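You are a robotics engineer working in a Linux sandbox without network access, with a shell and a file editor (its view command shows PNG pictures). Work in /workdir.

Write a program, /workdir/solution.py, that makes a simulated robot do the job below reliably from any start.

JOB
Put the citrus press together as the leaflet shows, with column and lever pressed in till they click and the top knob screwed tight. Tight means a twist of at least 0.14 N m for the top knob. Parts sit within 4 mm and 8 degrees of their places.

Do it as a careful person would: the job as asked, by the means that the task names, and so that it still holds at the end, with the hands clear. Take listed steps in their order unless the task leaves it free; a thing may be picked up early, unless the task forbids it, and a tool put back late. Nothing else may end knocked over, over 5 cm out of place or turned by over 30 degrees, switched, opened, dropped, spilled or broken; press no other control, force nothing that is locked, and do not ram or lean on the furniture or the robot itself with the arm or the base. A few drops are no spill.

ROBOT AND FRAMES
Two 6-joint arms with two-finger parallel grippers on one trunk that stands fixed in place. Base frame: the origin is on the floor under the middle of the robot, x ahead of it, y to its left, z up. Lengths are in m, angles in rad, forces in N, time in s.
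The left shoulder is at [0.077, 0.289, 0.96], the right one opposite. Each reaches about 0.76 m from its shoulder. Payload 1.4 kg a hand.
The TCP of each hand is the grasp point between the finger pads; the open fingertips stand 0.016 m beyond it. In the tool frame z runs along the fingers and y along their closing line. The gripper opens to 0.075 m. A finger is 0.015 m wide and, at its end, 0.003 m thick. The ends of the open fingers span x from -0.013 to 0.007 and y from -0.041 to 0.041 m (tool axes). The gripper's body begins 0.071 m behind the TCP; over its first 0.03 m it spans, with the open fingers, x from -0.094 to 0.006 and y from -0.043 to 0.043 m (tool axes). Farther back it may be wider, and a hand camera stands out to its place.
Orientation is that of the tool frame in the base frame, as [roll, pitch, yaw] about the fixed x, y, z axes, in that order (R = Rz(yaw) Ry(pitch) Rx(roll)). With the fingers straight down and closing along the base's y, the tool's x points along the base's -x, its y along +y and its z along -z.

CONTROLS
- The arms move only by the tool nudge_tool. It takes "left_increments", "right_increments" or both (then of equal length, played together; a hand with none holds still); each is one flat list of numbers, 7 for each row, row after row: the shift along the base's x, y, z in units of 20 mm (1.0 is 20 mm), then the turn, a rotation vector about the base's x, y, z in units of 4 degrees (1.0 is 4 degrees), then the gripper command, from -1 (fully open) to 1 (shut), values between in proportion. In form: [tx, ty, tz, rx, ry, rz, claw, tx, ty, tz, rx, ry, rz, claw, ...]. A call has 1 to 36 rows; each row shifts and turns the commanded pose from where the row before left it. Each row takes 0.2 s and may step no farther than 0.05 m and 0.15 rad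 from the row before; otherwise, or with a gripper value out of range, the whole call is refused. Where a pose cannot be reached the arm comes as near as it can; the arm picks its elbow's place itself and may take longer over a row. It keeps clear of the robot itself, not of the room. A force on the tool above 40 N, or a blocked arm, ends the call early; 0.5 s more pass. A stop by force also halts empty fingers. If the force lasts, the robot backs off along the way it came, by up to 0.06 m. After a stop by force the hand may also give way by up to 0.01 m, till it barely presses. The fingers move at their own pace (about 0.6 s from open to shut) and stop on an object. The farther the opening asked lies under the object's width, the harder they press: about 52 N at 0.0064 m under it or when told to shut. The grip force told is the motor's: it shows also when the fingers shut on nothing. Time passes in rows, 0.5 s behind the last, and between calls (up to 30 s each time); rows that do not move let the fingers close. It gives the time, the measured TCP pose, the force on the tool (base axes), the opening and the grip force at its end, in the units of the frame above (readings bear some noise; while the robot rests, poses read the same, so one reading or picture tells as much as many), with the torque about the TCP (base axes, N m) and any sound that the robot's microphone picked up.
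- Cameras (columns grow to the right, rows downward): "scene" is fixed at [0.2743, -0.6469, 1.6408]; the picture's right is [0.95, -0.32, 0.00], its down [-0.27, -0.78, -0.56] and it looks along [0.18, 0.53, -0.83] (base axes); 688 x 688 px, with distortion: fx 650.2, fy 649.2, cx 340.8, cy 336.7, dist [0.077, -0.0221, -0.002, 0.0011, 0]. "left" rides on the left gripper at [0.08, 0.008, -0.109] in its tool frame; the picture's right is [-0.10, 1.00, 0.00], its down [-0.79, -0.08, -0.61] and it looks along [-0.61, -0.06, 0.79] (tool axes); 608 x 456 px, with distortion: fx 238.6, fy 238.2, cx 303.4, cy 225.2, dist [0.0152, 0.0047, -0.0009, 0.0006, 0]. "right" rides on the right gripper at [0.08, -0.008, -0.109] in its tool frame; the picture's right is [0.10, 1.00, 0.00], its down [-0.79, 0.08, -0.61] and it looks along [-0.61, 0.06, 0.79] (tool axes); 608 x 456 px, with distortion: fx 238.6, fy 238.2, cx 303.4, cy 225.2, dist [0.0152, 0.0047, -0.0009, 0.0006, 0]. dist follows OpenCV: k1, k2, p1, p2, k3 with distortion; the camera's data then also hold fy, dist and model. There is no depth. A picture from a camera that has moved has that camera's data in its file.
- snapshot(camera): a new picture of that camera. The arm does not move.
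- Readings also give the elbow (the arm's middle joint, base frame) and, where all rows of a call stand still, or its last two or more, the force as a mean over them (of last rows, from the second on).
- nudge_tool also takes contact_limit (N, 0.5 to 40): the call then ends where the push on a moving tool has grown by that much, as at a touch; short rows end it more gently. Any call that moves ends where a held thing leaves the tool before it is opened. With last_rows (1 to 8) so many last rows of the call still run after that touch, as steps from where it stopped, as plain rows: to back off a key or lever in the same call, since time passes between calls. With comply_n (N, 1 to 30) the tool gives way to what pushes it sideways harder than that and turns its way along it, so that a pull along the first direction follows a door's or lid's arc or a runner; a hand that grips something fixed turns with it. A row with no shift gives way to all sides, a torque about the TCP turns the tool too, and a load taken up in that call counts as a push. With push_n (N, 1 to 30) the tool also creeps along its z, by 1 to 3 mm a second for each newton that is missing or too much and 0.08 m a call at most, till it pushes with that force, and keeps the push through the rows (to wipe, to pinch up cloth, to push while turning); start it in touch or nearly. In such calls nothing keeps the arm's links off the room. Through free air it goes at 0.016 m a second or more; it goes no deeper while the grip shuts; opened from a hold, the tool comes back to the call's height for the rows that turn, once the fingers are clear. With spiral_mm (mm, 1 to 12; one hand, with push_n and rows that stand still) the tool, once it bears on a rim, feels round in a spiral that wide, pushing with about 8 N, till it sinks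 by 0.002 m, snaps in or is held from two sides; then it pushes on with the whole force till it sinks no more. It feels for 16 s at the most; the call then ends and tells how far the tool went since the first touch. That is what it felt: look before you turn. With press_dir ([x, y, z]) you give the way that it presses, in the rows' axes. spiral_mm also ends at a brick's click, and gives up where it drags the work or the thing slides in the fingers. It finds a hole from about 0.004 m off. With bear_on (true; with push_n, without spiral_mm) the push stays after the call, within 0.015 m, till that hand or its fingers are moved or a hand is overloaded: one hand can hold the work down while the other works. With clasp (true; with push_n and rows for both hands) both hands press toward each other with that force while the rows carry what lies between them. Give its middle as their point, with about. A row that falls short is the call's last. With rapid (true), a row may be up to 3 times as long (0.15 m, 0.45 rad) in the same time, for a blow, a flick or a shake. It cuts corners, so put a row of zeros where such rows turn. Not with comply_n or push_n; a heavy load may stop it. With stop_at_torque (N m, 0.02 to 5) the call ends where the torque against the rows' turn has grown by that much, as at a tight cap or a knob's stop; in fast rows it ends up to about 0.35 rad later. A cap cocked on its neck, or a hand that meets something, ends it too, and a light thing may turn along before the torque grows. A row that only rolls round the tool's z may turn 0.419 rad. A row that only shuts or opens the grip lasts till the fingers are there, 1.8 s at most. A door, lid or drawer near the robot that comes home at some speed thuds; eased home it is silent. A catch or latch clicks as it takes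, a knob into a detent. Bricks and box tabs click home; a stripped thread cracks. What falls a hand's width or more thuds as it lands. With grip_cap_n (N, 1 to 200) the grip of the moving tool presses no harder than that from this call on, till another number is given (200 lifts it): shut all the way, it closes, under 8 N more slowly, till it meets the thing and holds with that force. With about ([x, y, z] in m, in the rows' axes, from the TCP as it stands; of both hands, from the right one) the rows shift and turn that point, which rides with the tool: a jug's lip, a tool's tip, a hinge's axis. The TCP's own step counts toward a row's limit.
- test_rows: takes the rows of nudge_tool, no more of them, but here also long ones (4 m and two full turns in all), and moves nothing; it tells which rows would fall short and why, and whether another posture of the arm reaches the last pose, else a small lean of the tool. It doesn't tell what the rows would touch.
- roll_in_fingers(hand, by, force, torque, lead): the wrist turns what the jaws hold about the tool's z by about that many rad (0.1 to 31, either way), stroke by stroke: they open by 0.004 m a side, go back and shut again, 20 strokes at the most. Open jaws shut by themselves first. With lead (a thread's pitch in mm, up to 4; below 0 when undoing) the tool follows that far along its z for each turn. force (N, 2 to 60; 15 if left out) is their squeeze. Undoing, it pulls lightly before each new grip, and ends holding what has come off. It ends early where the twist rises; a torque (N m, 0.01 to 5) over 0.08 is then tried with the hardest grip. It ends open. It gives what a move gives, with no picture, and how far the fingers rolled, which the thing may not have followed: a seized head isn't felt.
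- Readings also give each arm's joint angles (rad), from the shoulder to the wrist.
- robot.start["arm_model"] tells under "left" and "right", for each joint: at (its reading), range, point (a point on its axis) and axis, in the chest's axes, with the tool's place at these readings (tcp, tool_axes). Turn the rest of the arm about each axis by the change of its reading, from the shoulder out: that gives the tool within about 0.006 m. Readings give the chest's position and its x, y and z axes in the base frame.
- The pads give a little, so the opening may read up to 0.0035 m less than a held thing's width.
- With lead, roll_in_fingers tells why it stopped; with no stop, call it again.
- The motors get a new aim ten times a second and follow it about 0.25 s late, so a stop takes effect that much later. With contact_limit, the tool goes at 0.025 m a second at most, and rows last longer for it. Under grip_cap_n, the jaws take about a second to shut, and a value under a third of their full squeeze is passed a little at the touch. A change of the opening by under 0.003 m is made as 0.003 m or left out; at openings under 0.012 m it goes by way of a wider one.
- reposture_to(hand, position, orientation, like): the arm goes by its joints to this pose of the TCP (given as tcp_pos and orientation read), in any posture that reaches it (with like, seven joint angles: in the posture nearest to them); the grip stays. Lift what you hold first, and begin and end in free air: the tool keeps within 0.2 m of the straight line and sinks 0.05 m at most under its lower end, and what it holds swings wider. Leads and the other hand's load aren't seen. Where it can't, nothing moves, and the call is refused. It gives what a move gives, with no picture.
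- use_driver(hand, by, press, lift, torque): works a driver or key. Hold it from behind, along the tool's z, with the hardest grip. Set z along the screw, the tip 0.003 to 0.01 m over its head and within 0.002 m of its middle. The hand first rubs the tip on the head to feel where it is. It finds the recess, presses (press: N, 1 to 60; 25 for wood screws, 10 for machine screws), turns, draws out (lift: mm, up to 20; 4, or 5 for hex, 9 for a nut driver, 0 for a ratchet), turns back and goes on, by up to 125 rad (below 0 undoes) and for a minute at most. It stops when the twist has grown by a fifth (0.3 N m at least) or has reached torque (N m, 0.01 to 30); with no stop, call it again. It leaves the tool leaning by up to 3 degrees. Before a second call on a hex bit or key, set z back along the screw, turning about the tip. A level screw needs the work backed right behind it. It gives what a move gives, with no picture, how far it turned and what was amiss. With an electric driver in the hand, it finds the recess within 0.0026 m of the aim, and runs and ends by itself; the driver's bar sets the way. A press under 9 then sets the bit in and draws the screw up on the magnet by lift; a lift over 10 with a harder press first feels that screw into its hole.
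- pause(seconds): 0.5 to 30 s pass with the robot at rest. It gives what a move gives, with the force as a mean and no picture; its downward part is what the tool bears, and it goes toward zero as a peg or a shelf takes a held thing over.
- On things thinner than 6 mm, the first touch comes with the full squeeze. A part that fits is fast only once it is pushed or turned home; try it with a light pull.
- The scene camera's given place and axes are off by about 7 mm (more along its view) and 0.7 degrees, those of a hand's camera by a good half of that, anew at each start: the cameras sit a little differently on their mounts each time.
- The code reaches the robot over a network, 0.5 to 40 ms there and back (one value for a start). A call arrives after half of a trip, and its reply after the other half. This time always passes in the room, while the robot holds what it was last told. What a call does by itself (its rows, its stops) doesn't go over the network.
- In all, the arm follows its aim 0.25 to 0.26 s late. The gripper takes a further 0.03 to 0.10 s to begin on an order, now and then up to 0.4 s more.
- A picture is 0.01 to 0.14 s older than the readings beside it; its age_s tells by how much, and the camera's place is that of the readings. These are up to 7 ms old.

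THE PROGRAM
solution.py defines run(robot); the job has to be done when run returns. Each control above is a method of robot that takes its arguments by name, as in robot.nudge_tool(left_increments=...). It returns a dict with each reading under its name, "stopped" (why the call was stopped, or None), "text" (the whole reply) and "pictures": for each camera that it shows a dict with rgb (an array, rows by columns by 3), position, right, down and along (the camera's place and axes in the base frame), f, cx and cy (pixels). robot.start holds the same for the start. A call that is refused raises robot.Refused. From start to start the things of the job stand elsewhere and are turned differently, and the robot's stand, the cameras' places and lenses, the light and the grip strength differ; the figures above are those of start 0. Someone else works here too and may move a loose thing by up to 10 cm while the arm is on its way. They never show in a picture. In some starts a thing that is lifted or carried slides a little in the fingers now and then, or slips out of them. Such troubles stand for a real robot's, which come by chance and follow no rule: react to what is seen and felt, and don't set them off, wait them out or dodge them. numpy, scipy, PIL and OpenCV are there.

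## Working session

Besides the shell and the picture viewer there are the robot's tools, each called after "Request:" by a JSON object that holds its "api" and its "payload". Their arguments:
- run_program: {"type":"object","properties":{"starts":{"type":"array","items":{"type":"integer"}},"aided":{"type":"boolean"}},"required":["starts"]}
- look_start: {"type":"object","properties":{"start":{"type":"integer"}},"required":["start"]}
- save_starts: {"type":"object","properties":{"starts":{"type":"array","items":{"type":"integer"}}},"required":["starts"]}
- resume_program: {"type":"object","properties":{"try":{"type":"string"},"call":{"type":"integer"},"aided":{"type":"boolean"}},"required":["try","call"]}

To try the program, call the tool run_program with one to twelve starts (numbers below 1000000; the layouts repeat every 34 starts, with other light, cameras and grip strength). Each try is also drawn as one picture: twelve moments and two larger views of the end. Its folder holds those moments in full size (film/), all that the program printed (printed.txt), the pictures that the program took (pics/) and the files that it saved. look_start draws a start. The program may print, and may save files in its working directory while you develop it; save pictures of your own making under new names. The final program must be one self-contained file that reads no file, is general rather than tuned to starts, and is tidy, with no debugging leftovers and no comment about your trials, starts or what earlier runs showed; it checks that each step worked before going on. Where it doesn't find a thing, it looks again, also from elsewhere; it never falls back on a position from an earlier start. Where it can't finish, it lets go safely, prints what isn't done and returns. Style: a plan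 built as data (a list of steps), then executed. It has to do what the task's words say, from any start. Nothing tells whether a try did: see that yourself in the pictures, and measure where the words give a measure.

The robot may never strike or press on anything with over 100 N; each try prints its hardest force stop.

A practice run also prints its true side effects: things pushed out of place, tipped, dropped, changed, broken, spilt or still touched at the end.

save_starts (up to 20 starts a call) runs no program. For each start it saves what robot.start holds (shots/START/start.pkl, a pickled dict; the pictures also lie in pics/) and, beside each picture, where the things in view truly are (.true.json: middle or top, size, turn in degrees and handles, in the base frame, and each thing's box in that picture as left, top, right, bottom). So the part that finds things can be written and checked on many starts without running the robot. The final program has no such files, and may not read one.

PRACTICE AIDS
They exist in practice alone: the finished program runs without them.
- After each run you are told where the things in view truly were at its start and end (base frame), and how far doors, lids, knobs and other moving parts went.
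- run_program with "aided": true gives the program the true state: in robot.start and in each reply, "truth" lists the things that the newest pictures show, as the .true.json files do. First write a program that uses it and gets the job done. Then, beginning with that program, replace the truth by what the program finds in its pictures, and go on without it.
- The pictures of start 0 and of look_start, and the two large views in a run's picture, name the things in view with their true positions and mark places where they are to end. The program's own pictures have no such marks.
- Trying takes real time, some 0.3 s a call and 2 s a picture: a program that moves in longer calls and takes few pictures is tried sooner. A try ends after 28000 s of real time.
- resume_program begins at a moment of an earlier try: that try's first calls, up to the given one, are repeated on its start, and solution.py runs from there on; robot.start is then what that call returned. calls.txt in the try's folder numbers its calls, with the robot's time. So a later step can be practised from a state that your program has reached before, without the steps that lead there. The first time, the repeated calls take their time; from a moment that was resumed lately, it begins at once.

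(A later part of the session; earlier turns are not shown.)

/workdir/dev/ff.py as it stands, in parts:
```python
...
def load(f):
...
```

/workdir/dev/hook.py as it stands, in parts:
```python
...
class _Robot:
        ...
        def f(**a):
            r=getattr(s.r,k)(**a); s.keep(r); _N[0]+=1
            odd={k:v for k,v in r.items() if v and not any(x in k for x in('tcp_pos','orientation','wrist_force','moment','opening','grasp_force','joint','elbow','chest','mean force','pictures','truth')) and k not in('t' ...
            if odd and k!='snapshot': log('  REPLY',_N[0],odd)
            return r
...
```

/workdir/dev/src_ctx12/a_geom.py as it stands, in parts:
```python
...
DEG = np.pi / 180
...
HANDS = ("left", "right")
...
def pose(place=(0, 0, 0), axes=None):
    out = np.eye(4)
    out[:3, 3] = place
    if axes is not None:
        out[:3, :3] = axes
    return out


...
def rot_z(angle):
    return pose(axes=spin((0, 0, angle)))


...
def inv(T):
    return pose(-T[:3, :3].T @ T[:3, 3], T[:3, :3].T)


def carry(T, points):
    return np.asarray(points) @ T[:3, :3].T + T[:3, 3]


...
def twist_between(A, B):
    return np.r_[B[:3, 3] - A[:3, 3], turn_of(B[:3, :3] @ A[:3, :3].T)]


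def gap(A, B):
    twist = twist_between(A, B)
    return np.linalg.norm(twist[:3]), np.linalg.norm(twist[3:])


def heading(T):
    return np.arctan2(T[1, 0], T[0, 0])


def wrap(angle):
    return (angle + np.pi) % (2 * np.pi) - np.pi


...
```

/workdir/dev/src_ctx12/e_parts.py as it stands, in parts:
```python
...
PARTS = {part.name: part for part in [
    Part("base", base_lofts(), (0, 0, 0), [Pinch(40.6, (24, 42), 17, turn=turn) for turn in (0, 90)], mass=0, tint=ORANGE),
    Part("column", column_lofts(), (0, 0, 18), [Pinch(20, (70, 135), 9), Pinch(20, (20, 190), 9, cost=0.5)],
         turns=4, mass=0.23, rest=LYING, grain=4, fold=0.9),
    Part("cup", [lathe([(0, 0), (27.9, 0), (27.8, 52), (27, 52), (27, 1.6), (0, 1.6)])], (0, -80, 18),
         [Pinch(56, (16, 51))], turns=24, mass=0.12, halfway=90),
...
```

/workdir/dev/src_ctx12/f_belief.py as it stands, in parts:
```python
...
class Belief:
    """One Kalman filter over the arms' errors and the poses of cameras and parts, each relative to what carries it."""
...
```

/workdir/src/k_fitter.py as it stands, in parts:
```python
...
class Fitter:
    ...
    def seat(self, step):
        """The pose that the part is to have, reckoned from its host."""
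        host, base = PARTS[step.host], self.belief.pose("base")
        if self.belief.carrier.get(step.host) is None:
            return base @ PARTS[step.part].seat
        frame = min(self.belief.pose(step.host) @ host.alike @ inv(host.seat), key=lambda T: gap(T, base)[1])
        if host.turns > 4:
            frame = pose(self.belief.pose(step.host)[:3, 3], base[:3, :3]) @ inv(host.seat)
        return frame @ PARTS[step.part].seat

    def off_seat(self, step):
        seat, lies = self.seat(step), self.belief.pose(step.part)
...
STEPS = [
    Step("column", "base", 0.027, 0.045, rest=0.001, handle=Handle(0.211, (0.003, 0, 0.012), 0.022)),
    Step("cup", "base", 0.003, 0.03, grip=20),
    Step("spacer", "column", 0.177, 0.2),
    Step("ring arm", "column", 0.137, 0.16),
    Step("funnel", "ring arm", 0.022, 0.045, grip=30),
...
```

```bash
cd /workdir; dev/sm 060 | cut -c1-150; ls runs/060_start1017; for d in runs/058_* runs/060_*; do echo $(basename $d) snaps $(grep -c "snap" $d/log.txt) $(grep "tight True" $d/log.txt | tr -s ' ') $(grep -o "'heard': '[a-z ]*'" $d/log.txt | sort | uniq -c | tr '\n' ' '); done; cat runs/060_start1024/printed.txt
```

```text
== 060_start1017 1111.8 END cpu 144 wall 1798 calls 576 MB 383
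 155.8 SNAG the column is not where it was
== 060_start1018  990.4 END cpu 128 wall 1734 calls 563 MB 511
== 060_start1019 1074.4 END cpu 158 wall 1730 calls 584 MB 475
 370.0 REPLY 224 {'stopped': 'stopped in row 7 (left hand): the held thing left the tool; the commanded pose is now the measured o
 374.0 SNAG stopped in row 7 (left hand): the held thing left the tool; the commanded pose is now the measured one
== 060_start1020 1085.6 END cpu 153 wall 1894 calls 596 MB 488
== 060_start1021 1050.8 END cpu 164 wall 1800 calls 578 MB 502
== 060_start1022 1260.7 END cpu 148 wall 2054 calls 643 MB 445
 199.7 REPLY 97 {'stopped': 'stopped in row 5 (left hand): the held thing left the tool; the commanded pose is now the measured on
 202.9 SNAG the cup slipped out of the fingers
 244.2 SNAG the cup is not where it was
 477.4 REPLY 270 {'stopped': 'stopped in row 5 (right hand): the held thing left the tool; the commanded pose is now the measured 
 481.7 SNAG stopped in row 5 (right hand): the held thing left the tool; the commanded pose is now the measured one
 530.8 REPLY 293 {'stopped': 'stopped in row 5 (right hand): the held thing left the tool; the commanded pose is now the measured 
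 534.2 SNAG the strainer slipped out of the fingers
== 060_start1023 1018.0 END cpu 119 wall 1801 calls 589 MB 464
== 060_start1024 1103.1 END cpu 148 wall 1772 calls 590 MB 486
 311.9 REPLY 178 {'stopped': 'stopped in row 6 (right hand): the held thing left the tool; the commanded pose is now the measured 
 314.8 SNAG stopped in row 6 (right hand): the held thing left the tool; the commanded pose is now the measured one
 556.5 REPLY 334 {'stopped': 'stopped in row 10 (right hand): the held thing left the tool; the commanded pose is now the measured
 560.5 SNAG stopped in row 10 (right hand): the held thing left the tool; the commanded pose is now the measured one
 693.7 SNAG the knob is not where it was
calls.txt
cp_118.pkl
cp_148.pkl
cp_185.pkl
cp_240.pkl
cp_271.pkl
cp_304.pkl
cp_338.pkl
cp_369.pkl
cp_38.pkl
cp_40.pkl
cp_401.pkl
cp_540.pkl
cp_574.pkl
cp_61.pkl
film
film.png
find_77.pkl
log.txt
moves.txt
o
pics
printed.txt
solution.py
058_start1009 snaps 2 993.0 tight True 0.08 0.48 5.200000000000007 2 'heard': 'snap'
058_start1010 snaps 2 904.7 tight True 0.07 0.45 5.200000000000007 2 'heard': 'snap'
058_start1011 snaps 2 976.4 tight True 0.05 0.48 5.200000000000007 2 'heard': 'snap'
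058_start1012 snaps 2 919.5 tight True 0.06 0.42 6.400000000000009 2 'heard': 'snap'
058_start1013 snaps 2 925.2 tight True 0.06 0.45 5.200000000000007 2 'heard': 'snap'
058_start1014 snaps 1 1 'heard': 'snap'
058_start1015 snaps 2 1273.9 tight True 0.06 0.35 5.200000000000007 2 'heard': 'snap'
058_start1016 snaps 2 1195.3 tight True 0.08 0.49 5.200000000000007 2 'heard': 'snap'
060_start1017 snaps 2 1048.2 tight True 0.05 0.36 4.000000000000005 2 'heard': 'snap'
060_start1018 snaps 2 928.0 tight True 0.05 0.54 5.200000000000007 2 'heard': 'snap'
060_start1019 snaps 2 1007.9 tight True 0.05 0.46 5.200000000000007 2 'heard': 'snap'
060_start1020 snaps 2 1028.5 tight True 0.05 0.53 5.200000000000007 2 'heard': 'snap'
060_start1021 snaps 2 965.5 tight True 0.05 0.47 5.200000000000007 2 'heard': 'snap'
060_start1022 snaps 2 1195.9 tight True 0.06 0.35 5.200000000000007 2 'heard': 'snap'
060_start1023 snaps 2 906.2 tight True 0.05 0.66 5.200000000000007 2 'heard': 'snap'
060_start1024 snaps 2 1031.1 tight True 0.08 0.55 5.200000000000007 2 'heard': 'snap' 1 'heard': 'thud'
ring arm: stopped in row 6 (right hand): the held thing left the tool; the commanded pose is now the measured one
head: stopped in row 10 (right hand): the held thing left the tool; the commanded pose is now the measured one
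knob: the knob is not where it was
```

```bash
cd /workdir/dev; cat > t47.py <<'E'
from lib import *
rows={}
for d in sorted(glob.glob('/workdir/runs/0[456]*_start*')):
    if d.split('/')[-1][:3] not in sys.argv[1:]: continue
    cps=sorted(glob.glob(d+'/cp_*.pkl'),key=lambda f:int(f.split('_')[-1][:-4]))
    if not cps: continue
    _,b,_,_,more=pickle.load(open(cps[-1],'rb')); B=Belief(); arms=b.pop('arms'); B.__dict__.update(b)
    for h in HANDS: B.arms[h].__dict__.update(arms[h])
    out=[]
    for st in STEPS:
        n=st.part
        if B.carrier.get(n) is None: continue
        rel=inv(B.pose('base'))@B.pose(n); c=PARTS[n].mesh.centre
        T=min(rel@PARTS[n].alike,key=lambda T:gap(T,PARTS[n].seat)[1]); off=(carry(T,c)-carry(PARTS[n].seat,c))*1e3; t=twist_between(PARTS[n].seat,T)[3:]/DEG
        rows.setdefault(n,[]).append(np.r_[off,t])
        if n in('cup','ring arm','funnel','strainer','head'): out.append('%s %4.1f,%4.1f'%(n[:3],off[0],off[1])+(' y%4.1f'%t[2] if PARTS[n].turns<5 else ''))
    print(d.split('/')[-1],' | '.join(out))
for n,r in rows.items():
    r=np.array(r); e=np.linalg.norm(r[:,:3],axis=1); print(n,len(r),'mean',r.mean(0),'sd',r.std(0),'worst',np.sort(e)[-3:])
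E
python t47.py 048 058 060
```

```text
048_start1001 cup -0.2, 1.3 | rin  0.5, 0.1 y 0.4 | fun  0.6,-0.0 | str  0.1,-0.6 | hea  0.2,-0.4 y 0.1
048_start1002 cup  0.8, 0.3 | rin -0.1, 0.1 y-0.2 | fun -0.8, 0.8 | str -1.4,-0.1 | hea  0.8, 0.1 y-0.1
048_start1003 cup -0.4,-0.5 | rin -0.2,-0.2 y 0.1 | fun -0.5, 1.1 | str -0.7, 1.2 | hea -0.1,-0.1 y 0.1
048_start1004 cup  1.2, 0.7 | rin  0.3,-0.0 y 0.4 | fun  0.6, 1.1 | str  1.1, 0.6 | hea  0.3, 0.1 y 0.2
048_start1005 cup  0.5,-0.7 | rin -0.0,-0.0 y-0.2 | fun -0.1, 0.8 | str -0.2, 0.8 | hea -0.3,-0.0 y-0.4
048_start1006 cup -1.5, 0.1 | rin  0.2, 0.1 y 0.4 | fun  0.7,-0.8 | str  0.5,-1.0 | hea -0.4, 0.1 y-0.1
048_start1007 
048_start1008 cup -1.2,-0.7 | rin -0.8,-0.0 y-0.7 | fun -1.2,-0.4 | str -2.0, 0.1 | hea -0.2,-0.1 y-0.9
058_start1009 cup -0.2,-1.4 | rin  0.7, 0.1 y 0.7 | fun  0.3,-0.0 | str -0.1,-0.6 | hea  0.7, 0.2 y 0.4
058_start1010 cup -0.2,-0.7 | rin  0.3, 0.1 y 0.1 | fun -0.2,-0.8 | str -0.4,-1.4 | hea  0.1, 0.4 y-0.3
058_start1011 cup -1.3,-0.4 | rin  1.6, 0.4 y 1.4 | fun  1.8,-0.1 | str  1.3,-0.9 | hea  1.4, 0.7 y 1.2
058_start1012 cup  0.6,-1.4 | rin  0.9,-0.0 y 0.9 | fun  2.1, 0.1 | str  2.6, 0.1 | hea  0.3, 0.1 y 0.7
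058_start1013 cup -0.3,-1.0 | rin  0.1, 0.0 y-0.2 | fun -0.8, 0.1 | str -1.1,-1.2 | hea -0.1, 0.2 y-0.4
058_start1014 cup -0.2,-1.4 | rin  0.7, 0.0 y 0.3 | fun  0.9, 0.1 | str  0.6,-0.3 | hea  0.3, 0.2 y 0.1
058_start1015 cup -0.4,-1.0 | rin -1.1, 0.4 y-1.9 | fun -2.3, 0.7 | str -2.2, 0.7 | hea -1.3,-0.0 y-2.0
058_start1016 cup -0.6,-0.7 | rin -0.8, 0.1 y-1.1 | fun -0.9,-0.6 | str -1.3,-1.5 | hea -0.6,-0.0 y-1.2
060_start1017 cup  0.3,-1.7 | rin  0.3, 0.2 y 0.3 | fun  0.0, 0.0 | str  0.6,-1.1 | hea  0.4, 0.4 y 0.2
060_start1018 cup  1.3, 0.7 | rin -0.4,-0.1 y 0.0 | fun -0.6,-0.2 | str -1.2,-0.6 | hea  0.2,-0.3 y-0.1
060_start1019 cup  0.2, 0.9 | rin -0.1, 0.2 y 0.0 | fun -0.7, 1.0 | str -1.4,-0.1 | hea  0.1, 0.3 y 0.0
060_start1020 cup  1.3, 0.7 | rin -0.1, 0.3 y-0.5 | fun  0.3,-0.6 | str  1.2,-2.0 | hea  0.1, 0.2 y-0.4
060_start1021 cup -1.7,-0.3 | rin  0.4,-0.2 y-0.1 | fun -0.4,-0.3 | str -0.1,-1.3 | hea  0.1,-0.1 y-0.5
060_start1022 cup -1.0,-1.2 | rin  0.4, 0.0 y 0.2 | fun  0.8, 0.7 | str  0.4,-0.5 | hea  0.1, 0.8 y 0.4
060_start1023 cup  0.1,-1.2 | rin -1.3, 0.2 y-1.4 | fun -1.5,-0.7 | str -1.8,-0.5 | hea -1.1,-0.1 y-1.9
060_start1024 cup -0.4, 1.3 | rin -0.8, 0.1 y-0.4 | fun -1.2, 1.1 | str -0.5, 0.9 | hea -0.5, 0.0 y-0.3
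column 24 mean [-0.07  0.11 -0.24 -0.04  0.02 -0.03] sd [0.57 0.28 0.26 0.09 0.08 0.68] worst [0.58 0.63 3.12]
cup 23 mean [-0.15 -0.36 -0.21 -0.19  0.08  0.3 ] sd [0.83 0.9  0.11 0.17 0.19 0.59] worst [1.57 1.7  1.76]
spacer 23 mean [ 0.    0.05 -0.45  0.15 -0.02  0.27] sd [0.26 0.28 0.24 0.19 0.2  0.86] worst [0.73 0.75 1.41]
ring arm 23 mean [ 0.03  0.08 -1.62  1.94  0.01 -0.06] sd [0.67 0.16 0.12 0.14 0.14 0.71] worst [1.94 2.15 2.51]
funnel 23 mean [-0.13  0.13 -2.71  2.09 -0.08 -0.08] sd [1.01 0.64 0.18 0.2  0.13 0.76] worst [3.44 3.59 3.72]
strainer 23 mean [-0.27 -0.41 -2.56  1.8  -0.04  0.21] sd [1.18 0.84 0.18 0.29 0.24 0.57] worst [3.35 3.36 3.79]
spring 23 mean [ 0.15  0.01 -0.14  1.33  0.11  0.23] sd [0.49 0.49 1.43 0.57 0.48 1.11] worst [2.45 2.63 3.26]
head 23 mean [ 0.01  0.11 -0.78  0.95  0.04 -0.23] sd [0.57 0.27 0.21 0.19 0.26 0.72] worst [1.29 1.5  1.72]
buffer 22 mean [ 0.06  0.07 -0.04  1.27  0.12 -0.11] sd [0.36 0.36 0.17 0.2  0.19 0.8 ] worst [0.73 0.89 1.05]
knob 22 mean [ 0.05  0.01 -0.55 -0.17 -0.03 -0.15] sd [0.36 0.38 0.21 0.53 0.3  3.89] worst [1.   1.04 1.19]
lever 22 mean [ 0.68 -1.5  -0.64  1.32  0.48 -0.21] sd [0.58 0.94 0.57 0.33 0.48 0.87] worst [2.84 3.52 3.62]
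```

```bash
cd /workdir; python - <<'E'
import json,glob
d=json.load(open(sorted(glob.glob('/workdir/shots/0/pics/*scene*.true.json'))[0]))
print({k:(v if k!='things' else v[:3]) for k,v in d.items()})
E
```

```text
{'time_s': 0.0, 'things': [{'name': 'press base', 'centre': [0.563, -0.081, 0.762], 'size': [0.131, 0.19, 0.045], 'yaw': 101.0, 'tilt': 0, 'foot_top_z': [0.74, 0.785], 'box': [328, 274, 452, 364]}, {'name': 'juice cup', 'centre': [0.572, -0.224, 0.766], 'size': [0.056, 0.056, 0.052], 'yaw': 5.0, 'tilt': 0, 'foot_top_z': [0.74, 0.792], 'box': [409, 361, 450, 409]}, {'name': 'square spacer', 'centre': [0.714, 0.016, 0.76], 'size': [0.03, 0.03, 0.04], 'yaw': -6.0, 'tilt': 0, 'foot_top_z': [0.74, 0.78], 'box': [438, 237, 462, 266]}]}
```

View /workdir/start0/pics/000_scene.png

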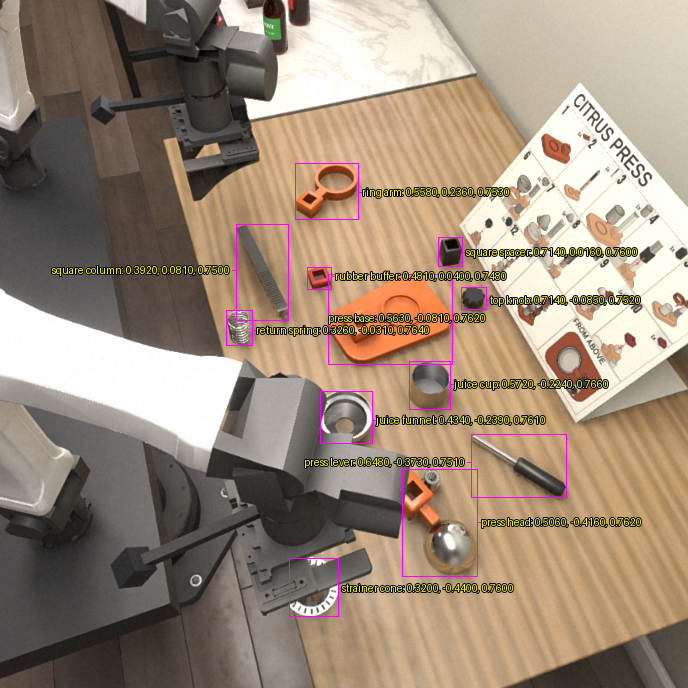

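```bash
cd /workdir; python - <<'E'
p='src/k_fitter.py'; s=open(p).read()
s=s.replace('''        """The pose that the part is to have, reckoned from its host."""''','''        """The pose that the part is to have, reckoned from its host. On the column its play is used to face it like the base."""''')
s=s.replace('''            frame = pose(self.belief.pose(step.host)[:3, 3], base[:3, :3]) @ inv(host.seat)
''','''            frame = pose(self.belief.pose(step.host)[:3, 3], base[:3, :3]) @ inv(host.seat)
        elif step.host == "column":
            frame = frame @ rot_z(0.6 * wrap(heading(base) - heading(frame)))
''')
open(p,'w').write(s)
E
grep -n "def heading" -A3 src/a_geom.py; grep -n "def wrap" -A3 src/a_geom.py; python dev/build.py hook
```

```text
76:def heading(T):
77-    return np.arctan2(T[1, 0], T[0, 0])
78-
79-
80:def wrap(angle):
81-    return (angle + np.pi) % (2 * np.pi) - np.pi
82-
83-
2843 lines
```

Request:
{"api": "run_program", "payload": {"starts": [1025,1026,1027,1028,1029,1030,1031,1032]}}

```text
start 1025: the program ran to its end; ended at 1129 s after 698 calls; force stops 0; side effects: none; picture: runs/061_start1025/film.png
truly, at the start (base frame, m): press base middle [0.468, -0.055, 0.762], turned -166.0 degrees; juice cup middle [0.38, -0.224, 0.766], turned -89.0 degrees; square spacer middle [0.289, 0.039, 0.76], turned -162.0 degrees; ring arm middle [0.356, 0.163, 0.753], turned -11.0 degrees; juice funnel middle [0.26, -0.231, 0.761], turned -78.0 degrees; strainer cone middle [0.264, -0.378, 0.76], turned -172.0 degrees; return spring middle [0.32, -0.149, 0.764], turned -88.0 degrees; press head middle [0.394, -0.343, 0.762], turned -173.0 degrees; rubber buffer middle [0.395, 0.311, 0.748], turned 52.0 degrees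; square column middle [0.219, 0.172, 0.75], turned 90.0 degrees; top knob middle [0.584, -0.481, 0.752], turned -135.0 degrees; press lever middle [0.518, -0.321, 0.751], turned 170.0 degrees; press leaflet middle [0.704, -0.07, 0.873], turned -90.0 degrees
truly, at the end (base frame, m): press base middle [0.468, -0.055, 0.762], turned -166.0 degrees; juice cup middle [0.462, -0.031, 0.784], turned -80.0 degrees; square spacer middle [0.481, -0.109, 0.805], turned -167.0 degrees; ring arm middle [0.47, -0.059, 0.837], turned -167.0 degrees; juice funnel middle [0.463, -0.031, 0.837], turned -31.0 degrees; strainer cone middle [0.463, -0.03, 0.866], turned -39.0 degrees; return spring middle [0.481, -0.108, 0.876], turned -100.0 degrees; press head middle [0.463, -0.065, 0.922], turned -167.0 degrees; rubber buffer middle [0.481, -0.108, 0.954], turned 13.0 degrees; square column middle [0.481, -0.108, 0.866], turned -77.0 degrees; top knob middle [0.481, -0.108, 0.974], turned -91.0 degrees; press lever middle [0.443, -0.116, 0.983], turned 11.0 degrees

start 1026: the program ran to its end; ended at 977 s after 531 calls; force stops 0; side effects: none; picture: runs/061_start1026/film.png
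truly, at the start (base frame, m): press base middle [0.464, -0.112, 0.762], turned 76.0 degrees; juice cup middle [0.523, -0.291, 0.766], turned 115.0 degrees; square spacer middle [0.318, 0.159, 0.76], turned -88.0 degrees; ring arm middle [0.542, 0.056, 0.753], turned 89.0 degrees; juice funnel middle [0.292, -0.165, 0.761], turned 95.0 degrees; strainer cone middle [0.263, -0.472, 0.76], turned 114.0 degrees; return spring middle [0.474, 0.213, 0.764], turned -11.0 degrees; press head middle [0.382, -0.341, 0.762], turned -3.0 degrees; rubber buffer middle [0.245, -0.078, 0.748], turned -18.0 degrees; square column middle [0.392, 0.139, 0.75], turned 85.0 degrees; top knob middle [0.65, -0.412, 0.752], turned 63.0 degrees; press lever middle [0.481, -0.447, 0.751], turned 172.0 degrees
truly, at the end (base frame, m): press base middle [0.464, -0.113, 0.762], turned 76.0 degrees; juice cup middle [0.488, -0.118, 0.784], turned 149.0 degrees; square spacer middle [0.41, -0.099, 0.805], turned 164.0 degrees; ring arm middle [0.46, -0.114, 0.838], turned 74.0 degrees; juice funnel middle [0.486, -0.122, 0.837], turned 81.0 degrees; strainer cone middle [0.488, -0.121, 0.866], turned 173.0 degrees; return spring middle [0.411, -0.099, 0.876], turned -10.0 degrees; press head middle [0.457, -0.105, 0.922], turned 74.0 degrees; rubber buffer middle [0.411, -0.1, 0.953], turned -106.0 degrees; square column middle [0.411, -0.099, 0.866], turned -16.0 degrees; top knob middle [0.411, -0.099, 0.974], turned 91.0 degrees; press lever middle [0.422, -0.063, 0.983], turned 25.0 degrees
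head: the head slipped out of the fingers

start 1027: the program ran to its end; ended at 1149 s after 573 calls; force stops 0; side effects: none; picture: runs/061_start1027/film.png
truly, at the start (base frame, m): press base middle [0.381, -0.194, 0.762], turned 89.0 degrees; juice cup middle [0.541, -0.185, 0.766], turned -158.0 degrees; square spacer middle [0.548, -0.023, 0.76], turned -160.0 degrees; ring arm middle [0.479, 0.249, 0.753], turned 135.0 degrees; juice funnel middle [0.3, -0.321, 0.761], turned 88.0 degrees; strainer cone middle [0.277, -0.447, 0.76], turned -49.0 degrees; return spring middle [0.328, -0.047, 0.764], turned 119.0 degrees; press head middle [0.409, -0.444, 0.762], turned -2.0 degrees; rubber buffer middle [0.523, 0.075, 0.748], turned 106.0 degrees; square column middle [0.239, 0.126, 0.75], turned 85.0 degrees; top knob middle [0.459, -0.065, 0.752], turned 6.0 degrees; press lever middle [0.647, -0.401, 0.751], turned 180.0 degrees
truly, at the end (base frame, m): press base middle [0.38, -0.194, 0.762], turned 88.0 degrees; juice cup middle [0.404, -0.194, 0.784], turned -137.0 degrees; square spacer middle [0.325, -0.193, 0.805], turned 179.0 degrees; ring arm middle [0.376, -0.194, 0.837], turned 89.0 degrees; juice funnel middle [0.405, -0.195, 0.837], turned 107.0 degrees; strainer cone middle [0.405, -0.195, 0.866], turned -15.0 degrees; return spring middle [0.326, -0.193, 0.876], turned 78.0 degrees; press head middle [0.372, -0.186, 0.922], turned 89.0 degrees; rubber buffer middle [0.326, -0.192, 0.954], turned 89.0 degrees; square column middle [0.326, -0.192, 0.866], turned -91.0 degrees; top knob middle [0.326, -0.192, 0.974], turned 0.0 degrees; press lever middle [0.328, -0.153, 0.983], turned -79.0 degrees

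start 1028: the program ran to its end; ended at 1097 s after 600 calls; force stops 0; side effects: none; picture: runs/061_start1028/film.png
truly, at the start (base frame, m): press base middle [0.465, -0.072, 0.762], turned -84.0 degrees; juice cup middle [0.301, -0.059, 0.766], turned -102.0 degrees; square spacer middle [0.401, 0.043, 0.76], turned -80.0 degrees; ring arm middle [0.521, 0.151, 0.753], turned 179.0 degrees; juice funnel middle [0.417, -0.22, 0.761], turned -123.0 degrees; strainer cone middle [0.324, -0.391, 0.76], turned -95.0 degrees; return spring middle [0.28, 0.136, 0.764], turned -78.0 degrees; press head middle [0.457, -0.392, 0.762], turned 165.0 degrees; rubber buffer middle [0.609, 0.256, 0.748], turned -74.0 degrees; square column middle [0.337, 0.16, 0.75], turned 91.0 degrees; top knob middle [0.557, -0.226, 0.752], turned 46.0 degrees; press lever middle [0.653, -0.321, 0.751], turned 179.0 degrees
truly, at the end (base frame, m): press base middle [0.465, -0.072, 0.762], turned -84.0 degrees; juice cup middle [0.44, -0.076, 0.784], turned -110.0 degrees; square spacer middle [0.52, -0.066, 0.805], turned -84.0 degrees; ring arm middle [0.469, -0.07, 0.837], turned -85.0 degrees; juice funnel middle [0.441, -0.073, 0.837], turned -110.0 degrees; strainer cone middle [0.44, -0.074, 0.866], turned 3.0 degrees; return spring middle [0.52, -0.066, 0.876], turned -131.0 degrees; press head middle [0.474, -0.078, 0.922], turned -85.0 degrees; rubber buffer middle [0.519, -0.066, 0.954], turned -175.0 degrees; square column middle [0.519, -0.066, 0.866], turned 5.0 degrees; top knob middle [0.519, -0.066, 0.974], turned 65.0 degrees; press lever middle [0.522, -0.105, 0.983], turned 6.0 degrees

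start 1029: the program ran to its end; ended at 1008 s after 564 calls; force stops 0; side effects: none; picture: runs/061_start1029/film.png
truly, at the start (base frame, m): press base middle [0.463, -0.044, 0.762], turned -85.0 degrees; juice cup middle [0.636, -0.177, 0.766], turned 80.0 degrees; square spacer middle [0.541, 0.116, 0.76], turned 25.0 degrees; ring arm middle [0.528, 0.293, 0.753], turned -113.0 degrees; juice funnel middle [0.379, -0.179, 0.761], turned -98.0 degrees; strainer cone middle [0.371, -0.295, 0.76], turned -177.0 degrees; return spring middle [0.645, 0.035, 0.764], turned -156.0 degrees; press head middle [0.486, -0.334, 0.762], turned 0.0 degrees; rubber buffer middle [0.707, 0.266, 0.748], turned 99.0 degrees; square column middle [0.351, 0.224, 0.75], turned 75.0 degrees; top knob middle [0.539, -0.183, 0.752], turned -144.0 degrees; press lever middle [0.561, -0.328, 0.751], turned 177.0 degrees
truly, at the end (base frame, m): press base middle [0.463, -0.044, 0.762], turned -85.0 degrees; juice cup middle [0.438, -0.048, 0.784], turned 103.0 degrees; square spacer middle [0.518, -0.04, 0.805], turned 6.0 degrees; ring arm middle [0.467, -0.044, 0.837], turned -85.0 degrees; juice funnel middle [0.439, -0.047, 0.837], turned -76.0 degrees; strainer cone middle [0.439, -0.047, 0.866], turned -156.0 degrees; return spring middle [0.518, -0.041, 0.876], turned -129.0 degrees; press head middle [0.472, -0.051, 0.922], turned -85.0 degrees; rubber buffer middle [0.518, -0.04, 0.953], turned 95.0 degrees; square column middle [0.518, -0.04, 0.866], turned 5.0 degrees; top knob middle [0.518, -0.04, 0.974], turned -133.0 degrees; press lever middle [0.52, -0.079, 0.983], turned 5.0 degrees

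start 1030: the program ran to its end; ended at 1279 s after 658 calls; force stops 0; side effects: none; picture: runs/061_start1030/film.png
truly, at the start (base frame, m): press base middle [0.58, -0.224, 0.762], turned 10.0 degrees; juice cup middle [0.622, -0.054, 0.766], turned 23.0 degrees; square spacer middle [0.439, 0.061, 0.76], turned 128.0 degrees; ring arm middle [0.399, 0.225, 0.753], turned 42.0 degrees; juice funnel middle [0.341, -0.274, 0.761], turned 160.0 degrees; strainer cone middle [0.426, -0.086, 0.76], turned 136.0 degrees; return spring middle [0.636, 0.17, 0.764], turned 95.0 degrees; press head middle [0.426, -0.562, 0.762], turned 17.0 degrees; rubber buffer middle [0.329, -0.15, 0.748], turned 16.0 degrees; square column middle [0.276, 0.132, 0.75], turned 87.0 degrees; top knob middle [0.45, -0.264, 0.752], turned -176.0 degrees; press lever middle [0.622, -0.437, 0.751], turned 155.0 degrees
truly, at the end (base frame, m): press base middle [0.58, -0.223, 0.762], turned 10.0 degrees; juice cup middle [0.584, -0.247, 0.784], turned 11.0 degrees; square spacer middle [0.571, -0.169, 0.805], turned 98.0 degrees; ring arm middle [0.577, -0.22, 0.838], turned 8.0 degrees; juice funnel middle [0.582, -0.248, 0.837], turned -143.0 degrees; strainer cone middle [0.583, -0.248, 0.866], turned 103.0 degrees; return spring middle [0.571, -0.17, 0.876], turned 20.0 degrees; press head middle [0.584, -0.214, 0.922], turned 8.0 degrees; rubber buffer middle [0.57, -0.17, 0.953], turned 8.0 degrees; square column middle [0.571, -0.169, 0.866], turned -82.0 degrees; top knob middle [0.571, -0.169, 0.974], turned -171.0 degrees; press lever middle [0.608, -0.165, 0.983], turned -26.0 degrees
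ring arm: the ring arm jams
strainer: the strainer slipped out of the fingers

start 1031: the program ran to its end; ended at 1041 s after 580 calls; force stops 0; side effects: none; picture: runs/061_start1031/film.png
truly, at the start (base frame, m): press base middle [0.433, -0.174, 0.762], turned -86.0 degrees; juice cup middle [0.42, -0.359, 0.766], turned -20.0 degrees; square spacer middle [0.607, -0.104, 0.76], turned -25.0 degrees; ring arm middle [0.385, 0.034, 0.753], turned -100.0 degrees; juice funnel middle [0.26, -0.31, 0.761], turned -10.0 degrees; strainer cone middle [0.264, -0.471, 0.76], turned -170.0 degrees; return spring middle [0.508, 0.144, 0.764], turned -18.0 degrees; press head middle [0.349, -0.645, 0.762], turned -12.0 degrees; rubber buffer middle [0.502, 0.047, 0.748], turned 171.0 degrees; square column middle [0.254, 0.025, 0.75], turned 86.0 degrees; top knob middle [0.584, -0.278, 0.752], turned -59.0 degrees; press lever middle [0.508, -0.558, 0.751], turned 162.0 degrees
truly, at the end (base frame, m): press base middle [0.433, -0.174, 0.762], turned -86.0 degrees; juice cup middle [0.407, -0.175, 0.784], turned 16.0 degrees; square spacer middle [0.488, -0.169, 0.805], turned 3.0 degrees; ring arm middle [0.437, -0.173, 0.837], turned -87.0 degrees; juice funnel middle [0.409, -0.175, 0.837], turned 7.0 degrees; strainer cone middle [0.409, -0.174, 0.866], turned -76.0 degrees; return spring middle [0.488, -0.17, 0.877], turned -61.0 degrees; press head middle [0.442, -0.18, 0.922], turned -87.0 degrees; rubber buffer middle [0.488, -0.17, 0.954], turned 93.0 degrees; square column middle [0.488, -0.17, 0.866], turned -87.0 degrees; top knob middle [0.488, -0.17, 0.974], turned -70.0 degrees; press lever middle [0.489, -0.209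, 0.983], turned -11.0 degrees; mint bottle middle [0.49, 0.555, 0.81], turned -55.0 degrees
strainer: row 2 (row 2: the arm would meet the robot's body; short by 0.004 m and 0.0 rad)

start 1032: the program ran to its end; ended at 1049 s after 588 calls; force stops 0; side effects: none; picture: runs/061_start1032/film.png
truly, at the start (base frame, m): press base middle [0.413, -0.17, 0.762], turned 19.0 degrees; juice cup middle [0.413, -0.418, 0.766], turned -103.0 degrees; square spacer middle [0.565, -0.085, 0.76], turned 166.0 degrees; ring arm middle [0.395, 0.06, 0.753], turned -170.0 degrees; juice funnel middle [0.296, -0.343, 0.761], turned -90.0 degrees; strainer cone middle [0.284, -0.532, 0.76], turned -125.0 degrees; return spring middle [0.59, -0.012, 0.764], turned 5.0 degrees; press head middle [0.404, -0.567, 0.762], turned 1.0 degrees; rubber buffer middle [0.561, -0.24, 0.748], turned 88.0 degrees; square column middle [0.233, 0.043, 0.75], turned 82.0 degrees; top knob middle [0.563, -0.373, 0.752], turned 120.0 degrees; press lever middle [0.526, -0.504, 0.751], turned 155.0 degrees
truly, at the end (base frame, m): press base middle [0.413, -0.17, 0.762], turned 19.0 degrees; juice cup middle [0.421, -0.192, 0.784], turned -82.0 degrees; square spacer middle [0.395, -0.117, 0.805], turned 110.0 degrees; ring arm middle [0.412, -0.166, 0.837], turned 20.0 degrees; juice funnel middle [0.421, -0.193, 0.836], turned -74.0 degrees; strainer cone middle [0.42, -0.194, 0.865], turned -151.0 degrees; return spring middle [0.395, -0.118, 0.876], turned -29.0 degrees; press head middle [0.418, -0.159, 0.922], turned 20.0 degrees; rubber buffer middle [0.395, -0.118, 0.954], turned 20.0 degrees; square column middle [0.395, -0.118, 0.866], turned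 -70.0 degrees; top knob middle [0.395, -0.118, 0.974], turned 160.0 degrees; press lever middle [0.432, -0.106, 0.983], turned 18.0 degrees; mint bottle middle [0.49, 0.555, 0.81], turned -55.0 degrees
```

```bash
cd /workdir; cd dev; python t47.py 061; cd ..; for r in 061_start1026 061_start1030 058_start1015 060_start1023; do echo == $r; W=0 dev/lg $r "===== column" 40 | sed '/DONE column/q' | grep -v "settle\|best\|search"; done; W=0 dev/lg 061_start1030 "===== ring" 30
```

```text
061_start1025 cup  0.4, 0.6 | rin -1.1, 0.2 y-1.3 | fun -1.0, 0.5 | str -1.5, 0.1 | hea -0.7, 0.3 y-1.4
061_start1026 cup  1.4, 0.3 | rin -1.1, 0.1 y-1.6 | fun -2.3, 0.8 | str -1.4,-0.2 | hea -1.1,-0.1 y-1.6
061_start1027 cup  1.0, 1.2 | rin  0.4, 0.2 y 0.5 | fun  0.8, 0.6 | str  0.1, 0.9 | hea  0.6, 0.3 y 0.5
061_start1028 cup  0.7, 0.6 | rin -1.3, 0.1 y-1.2 | fun -1.3, 0.7 | str -1.1, 0.7 | hea -0.7, 0.3 y-1.4
061_start1029 cup  0.6,-0.3 | rin -0.6, 0.3 y-0.4 | fun -0.1,-0.1 | str  0.7, 0.3 | hea -0.5, 0.2 y-0.3
061_start1030 cup -0.3, 1.0 | rin -1.7, 0.0 y-1.6 | fun -1.7, 0.7 | str -1.1, 0.3 | hea -1.3,-0.3 y-1.9
061_start1031 cup -0.7,-0.8 | rin -0.6, 0.0 y-0.9 | fun -1.1, 1.3 | str -1.4, 1.4 | hea -1.3,-0.0 y-1.4
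061_start1032 cup -0.3, 1.2 | rin  0.5,-0.1 y 0.7 | fun  0.4, 0.0 | str -1.4,-0.3 | hea  0.4, 0.2 y 0.4
column 8 mean [ 0.11  0.2   0.11 -0.09 -0.02 -0.68] sd [0.15 0.11 0.52 0.09 0.06 0.71] worst [0.37 0.49 1.5 ]
cup 8 mean [ 0.35  0.48 -0.1  -0.08 -0.05  0.2 ] sd [0.66 0.66 0.21 0.22 0.3  0.86] worst [1.24 1.5  1.56]
spacer 8 mean [-0.03  0.09 -0.43  0.07 -0.09 -0.02] sd [0.19 0.11 0.07 0.22 0.17 0.86] worst [0.53 0.53 0.63]
ring arm 8 mean [-0.68  0.12 -1.57  1.96 -0.09 -0.72] sd [0.73 0.11 0.09 0.12 0.16 0.84] worst [1.97 2.13 2.19]
funnel 8 mean [-0.77  0.57 -2.71  2.02 -0.03 -0.56] sd [1.   0.41 0.16 0.19 0.2  0.96] worst [3.06 3.13 3.62]
strainer 8 mean [-0.89  0.4  -2.55  1.82  0.03  0.36] sd [0.78 0.53 0.13 0.21 0.22 0.41] worst [2.89 2.97 3.33]
spring 8 mean [ 0.46 -0.07 -0.2   1.32  0.21  0.23] sd [0.39 0.38 1.26 0.61 0.35 0.45] worst [1.78 1.95 2.25]
head 8 mean [-0.56  0.11 -0.71  0.98  0.13 -0.89] sd [0.67 0.22 0.2  0.13 0.16 0.88] worst [1.31 1.42 1.43]
buffer 8 mean [ 0.17  0.09  0.04  1.31  0.17 -0.48] sd [0.35 0.23 0.19 0.16 0.16 0.66] worst [0.5  0.6  0.78]
knob 8 mean [ 0.21  0.22 -0.41 -0.09  0.03 -0.09] sd [0.26 0.29 0.19 0.35 0.52 1.48] worst [0.67 0.94 1.17]
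lever 8 mean [ 0.81 -1.82 -0.44  1.28  0.78 -1.2 ] sd [0.53 0.67 0.55 0.26 0.43 0.8 ] worst [2.45 2.49 2.74]
== 061_start1026
 92.9 ===== column
 111.5 take column opening 19.6 inhand [ 0.1 -1. -1.7 0. -0.1 0.1] F [-0.1 0.7 -2.2] dz 11.4 calls 10
 125.2 watch True [ -43.9 -267.7 70.3] calls 1
 129.6 z 26 off [ 1.4 -0.3 26.2 -0.3 -0.2 0.1] F [ 2. -5. -3.8] push 0
 130.6 z 21 off [-1.5 -1.3 23.4 -0.3 -0. -0.3] F [ 0.9 -1.2 0. ] push 2
 131.5 z 21 off [ 0.6 -0.6 18.8 -0.5 0.1 0.2] F [ 1.5 -1.8 -0.2] push 3
 132.6 z 1 off [-0.5 -1.1 2.1 -0.3 -0. -0.2] F [ 1.5 -3.1 -3.7] push 0
 133.5 z 0 off [ 1. -1.5 2.6 -0.5 -0.4 -0.2] F [-0.4 0.2 3.6] push 4
 134.9 jab 9.0 [-0.1 1.5 -0.9 -0.1 -0. 0. ] False
 137.0 jab 12.7 [-0.1 2. -1. -0.3 -0.3 0. ] False
 137.0 REPLY 66 {'heard': 'snap'}
 139.1 jab 16.4 [-1.1 0.6 -2.2 0. -0.3 -0.4] True
 142.6 z 0 off [-1. 0.3 0.1 0.1 -0. 0.1] F 
 142.6 DONE column off [-1. 0.3 0.1 0.1 -0. 0.1]
== 061_start1030
 133.9 ===== column
 149.8 take column opening 19.7 inhand [ 0. -0.7 0.1 -0.2 -0.1 0. ] F [ 0.4 1.2 -2.9] dz 6.3 calls 10
 164.6 watch True [-204.1 -61.6 58.1] calls 1
 167.6 z 26 off [ 0.3 0.3 27. -0.1 0. 0.2] F [-0.7 0.5 -2.1] push 0
 168.5 z 21 off [ 0.6 -0.1 23.8 0. -0.3 0.3] F [ 2.1 -1.2 -0.4] push 2
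 169.4 z 21 off [ 1.1 0.1 24.3 -0. -0.3 0.3] F [ 9. -4.8 1.2] push 3
 171.1 z 21 off [ 0.9 0.1 23.8 -0.1 -0.1 0.2] F [ 1.7 -0.1 1.6] push 3
 173.2 z 21 off [ 0.5 -1. 24.3 -0.2 -0.5 0.3] F [ 5. -2.3 -0.3] push 3
 175.8 z 21 off [ 0.5 -0.3 23.5 -0.2 -0.6 0.1] F [-1.1 -0.2 1.5] push 4
 179.5 z 21 off [ 0.3 1.8 11. 0.5 -0. 1. ] F [-4.2 1.6 -0.2] push 4
 180.4 z 1 off [ 0.7 1.6 7.6 -0. -0. 0.7] F [-12.8 7.8 0.6] push 0
 181.3 z 0 off [ 0.2 -0.1 0.9 0.2 -0.5 0.8] F [ 1.4 -0.1 1.3] push 4
 182.6 jab 9.0 [-1.1 0.1 0.4 -0.3 -0.2 0.1] False
 184.7 jab 12.7 [-0.4 0.8 0.2 -0.5 -0.3 0.1] False
 186.8 jab 16.4 [-0.4 -0.6 3.2 -0.2 0.2 0.1] False
 186.8 REPLY 93 {'heard': 'snap'}
 189.8 jab 20.099999999999998 [ 1.8 1.7 -1.7 -0.8 -0.2 1.1] True
 192.9 z 0 off [ 0.5 0.6 0.1 0.1 -0.1 2.3] F 
 192.9 DONE column off [ 0.5 0.6 0.1 0.1 -0.1 2.3]
== 058_start1015
 203.0 ===== column
 221.7 take column opening 19.7 inhand [-0. -1. 0.5 -0.8 -0. -0. ] F [ 2.9 -1.4 -3.5] dz 11.2 calls 12
 235.3 watch True [ -58.5 -204.3 59.9] calls 1
 238.9 z 26 off [-0.4 1.1 24.9 0.1 0.2 0.2] F [-1.4 0.1 -1.9] push 0
 239.8 z 21 off [-0.3 0.7 20.7 0.3 0.1 -0. ] F [ 1.5 -0.5 -0.1] push 2
 240.9 z 1 off [ 0.5 1.2 0.9 0.2 -0. 0. ] F [-1.3 0.8 -1. ] push 0
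 242.1 z 0 off [ 0.2 0.2 2. 0.1 -0.2 -0.1] F [-0.8 0.5 2.4] push 4
 244.0 jab 9.0 [ 0.2 0.9 -0.6 -0.1 -0.3 0.2] False
 246.3 jab 12.7 [-0.2 0. -1.7 0. -0. 0.1] False
 249.2 jab 16.4 [-1. -0.7 0.1 0. -0.5 0. ] False
 252.2 jab 20.099999999999998 [-0.6 -0.6 -0.7 -0. -0.6 0. ] False
 255.3 z 0 off [ 0.6 -0. -0.1 -0. 0.2 0.1] F 
 270.0 jab 9.0 [ 0.3 -0. 0.4 0. -0.1 -0.1] False
 271.3 jab 12.7 [ 0.1 0.6 0.5 0.1 -0.2 -0.1] False
 273.4 jab 16.4 [-0.1 1.2 0.6 -0. -0.1 0. ] False
 275.5 jab 20.099999999999998 [-0.3 -0.3 0.4 0.1 -0.6 -0.1] False
 275.5 REPLY 141 {'heard': 'snap'}
 277.7 jab 23.799999999999997 [-0.4 -1.2 -1.1 0.3 -0.5 -0.1] True
 280.0 DONE column off [ 0.6 -0.4 0.2 -0.3 0.3 -0.8]
== 060_start1023
 90.3 ===== column
 109.4 take column opening 19.5 inhand [-0. -2.8 0.6 1.6 -0.3 0.1] F [-0.3 -0.6 -4.8] dz 9.0 calls 10
 123.1 watch True [-255.9 -98.9 72.5] calls 1
 125.6 z 26 off [-0.6 1.1 25.6 0.1 -0. 0.3] F [ 0.4 0. -1.4] push 0
 126.6 z 21 off [-0.1 0.3 24.7 -0. 0. -0. ] F [-0.9 -0.1 -0.8] push 2
 127.5 z 21 off [ 0.6 -0.3 17. 0.1 0.1 0.1] F [ 0.4 0.2 -1.2] push 3
 128.7 z 1 off [ 0.4 -0.2 0.6 0. 0.1 0.1] F [0.7 0.8 0.6] push 0
 129.6 z 0 off [ 1.1 -1.4 1.8 -0.1 -0.1 -0. ] F [0.4 0.5 4.3] push 4
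 131.0 jab 9.0 [-0.6 0.5 -0.2 -0. 0.3 -0. ] False
 132.7 jab 12.7 [ 0. 1.9 -0.5 -0.2 0.4 0.1] False
 134.8 jab 16.4 [-1. 0.3 -0.6 -0.2 0.3 0. ] False
 137.0 jab 20.099999999999998 [-1.3 1.2 -0.7 -0.7 0.3 -0.1] False
 140.9 z 0 off [-0.6 0.5 3.4 -0.2 2.1 5.7] F 
 157.8 jab 9.0 [-0.2 2.7 -0.4 0.3 0.1 -0.1] False
 159.1 jab 12.7 [ 0.9 2.8 -0.5 0.3 0. 0. ] False
 161.3 jab 16.4 [ 2.7 3.1 0.2 0.8 -0.4 -0.2] False
 161.3 REPLY 79 {'heard': 'snap'}
 163.7 jab 20.099999999999998 [ 0.5 3.1 -2.3 0.4 0.2 -0.2] True
 166.0 DONE column off [ 1.4 0.8 0.8 0.4 -0.1 1.9]
 301.8 ===== ring arm
 301.8 best ring arm right skew 0 cost 2.3 final True w 7 at [ -6. -117.5 26. ] pick (42, 45) place (10, 45) [ 567. -167.7] calls 0
 314.4 settle True [-0.2 -1.7 -1.8 -0.2 0.1 -0.1] bias [ 1.2 1.1 5.7 0.8 -5.5 0.7] calls 1
 316.4 settle True [-0.2 -0.1 -0.4 -0.2 0. -0.1] bias [ 0.9 -1.1 3.3 -1. -4.5 -0.5] calls 1
 319.1 take ring arm opening 7.1 inhand [ 1.8 0. -0.2 -0.3 -0.5 3.3] F [ 1.6 2. -3.4] dz 24.1 calls 12
 319.1 best ring arm right skew 0 cost 0.0 final True w 7 at [ -4.2 -117.5 25.8] pick (43, 45) place (13, 46) [ 567. -167.6] calls 0
 332.8 watch True [-154.8 146.8 59.5] calls 1
 335.3 settle True [ 0.1 -0.3 -0.7 -0.1 0.1 -0.1] bias [ 0.7 4.8 5.4 -0.6 8.2 7.7] calls 3
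 336.2 z 136 off [ 2.6 -0.1 138.5 -0.1 -0.4 -0.2] F [ 1.8 0.4 -2. ] push 0
 337.1 z 131 off [ -1.5 -0.9 133.9 0. 0.6 -0.2] F [ 1.9 0.6 -0.4] push 2
 338.0 z 131 off [ -2.3 1.2 122.4 -0.1 0.8 -0.1] F [-7.8 -0.3 -4.6] push 3
 339.4 z 100 off [ -1. 0.2 108.3 0.2 0. -0.3] F [ 2. -0.6 4.2] push 0
 340.3 z 108 off [ -0.9 -0.2 107.7 0.3 0. -0.5] F [0.2 0.7 3.8] push 5
 341.8 z 75 off [ 0.3 1.1 105.1 0.4 -2. -0.6] F [-5.3 -0.3 9.9] push 0
 342.7 z 83 off [ -0.9 0.3 107.4 0.3 -0.2 -0.4] F [-3. -1. 3.1] push 5
 345.3 z 83 off [ -0.1 -0.5 107.4 0.3 0.2 -0.4] F [-7.9 1.3 3.6] push 7
 348.6 z 83 off [ 0.3 0.2 107.3 0.3 -0.5 -0.4] F [ 1.9 -0.3 9.9] push 10
 350.9 SNAG the ring arm jams
 357.7 best ring arm right skew 0 cost 0.0 final True w 7 at [ -3. -117.6 28.4] pick (15, 43) place (16, 41) [ 567.2 -167.9] calls 0
 367.0 watch True [-153.6 148.9 57.1] calls 1
 371.0 settle False [ 0.3 -1.3 0.5 -0.1 0. -0.4] bias [-0.3 2. 9.6 0.2 7.7 9.4] calls 5
 372.1 z 136 off [ 0.3 -0.4 135.5 -0.1 -0.2 0. ] F [ 8.5 -0.6 1.6] push 0
 373.0 z 131 off [ -1.1 0.2 127.9 -0. 0.7 -0.3] F [3.3 0.6 0.3] push 2
 373.8 z 125 off [ -0.3 0.4 123.9 0. 0.2 -0. ] F [ 5.9 -1. 0.1] push 0
 375.1 z 100 off [ 0.1 -0.7 98.9 0. 0. -0.2] F [ 1. -0.2 -1.5] push 0
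 376.4 z 75 off [ 0. -1. 76.1 0.1 -0.6 -0.1] F [ 0.5 -0.6 -0.1] push 0
 377.8 z 50 off [-0.7 0.5 49.4 -0.1 -0.2 0.2] F [-8.5 0.2 -3.5] push 0
 379.1 z 25 off [-0.4 0.5 26.8 0.1 -0.3 -0. ] F [-4.3 0. -1.5] push 0
 380.4 z 0 off [-0.1 -1.3 2. 0.1 -0.2 -0.2] F [-7.5 0.7 -1.1] push 0
 381.4 z 0 off [-1.7 0.3 -2.8 0. 0.5 -0.4] F [ 0.3 -0.5 2.5] push 4
```

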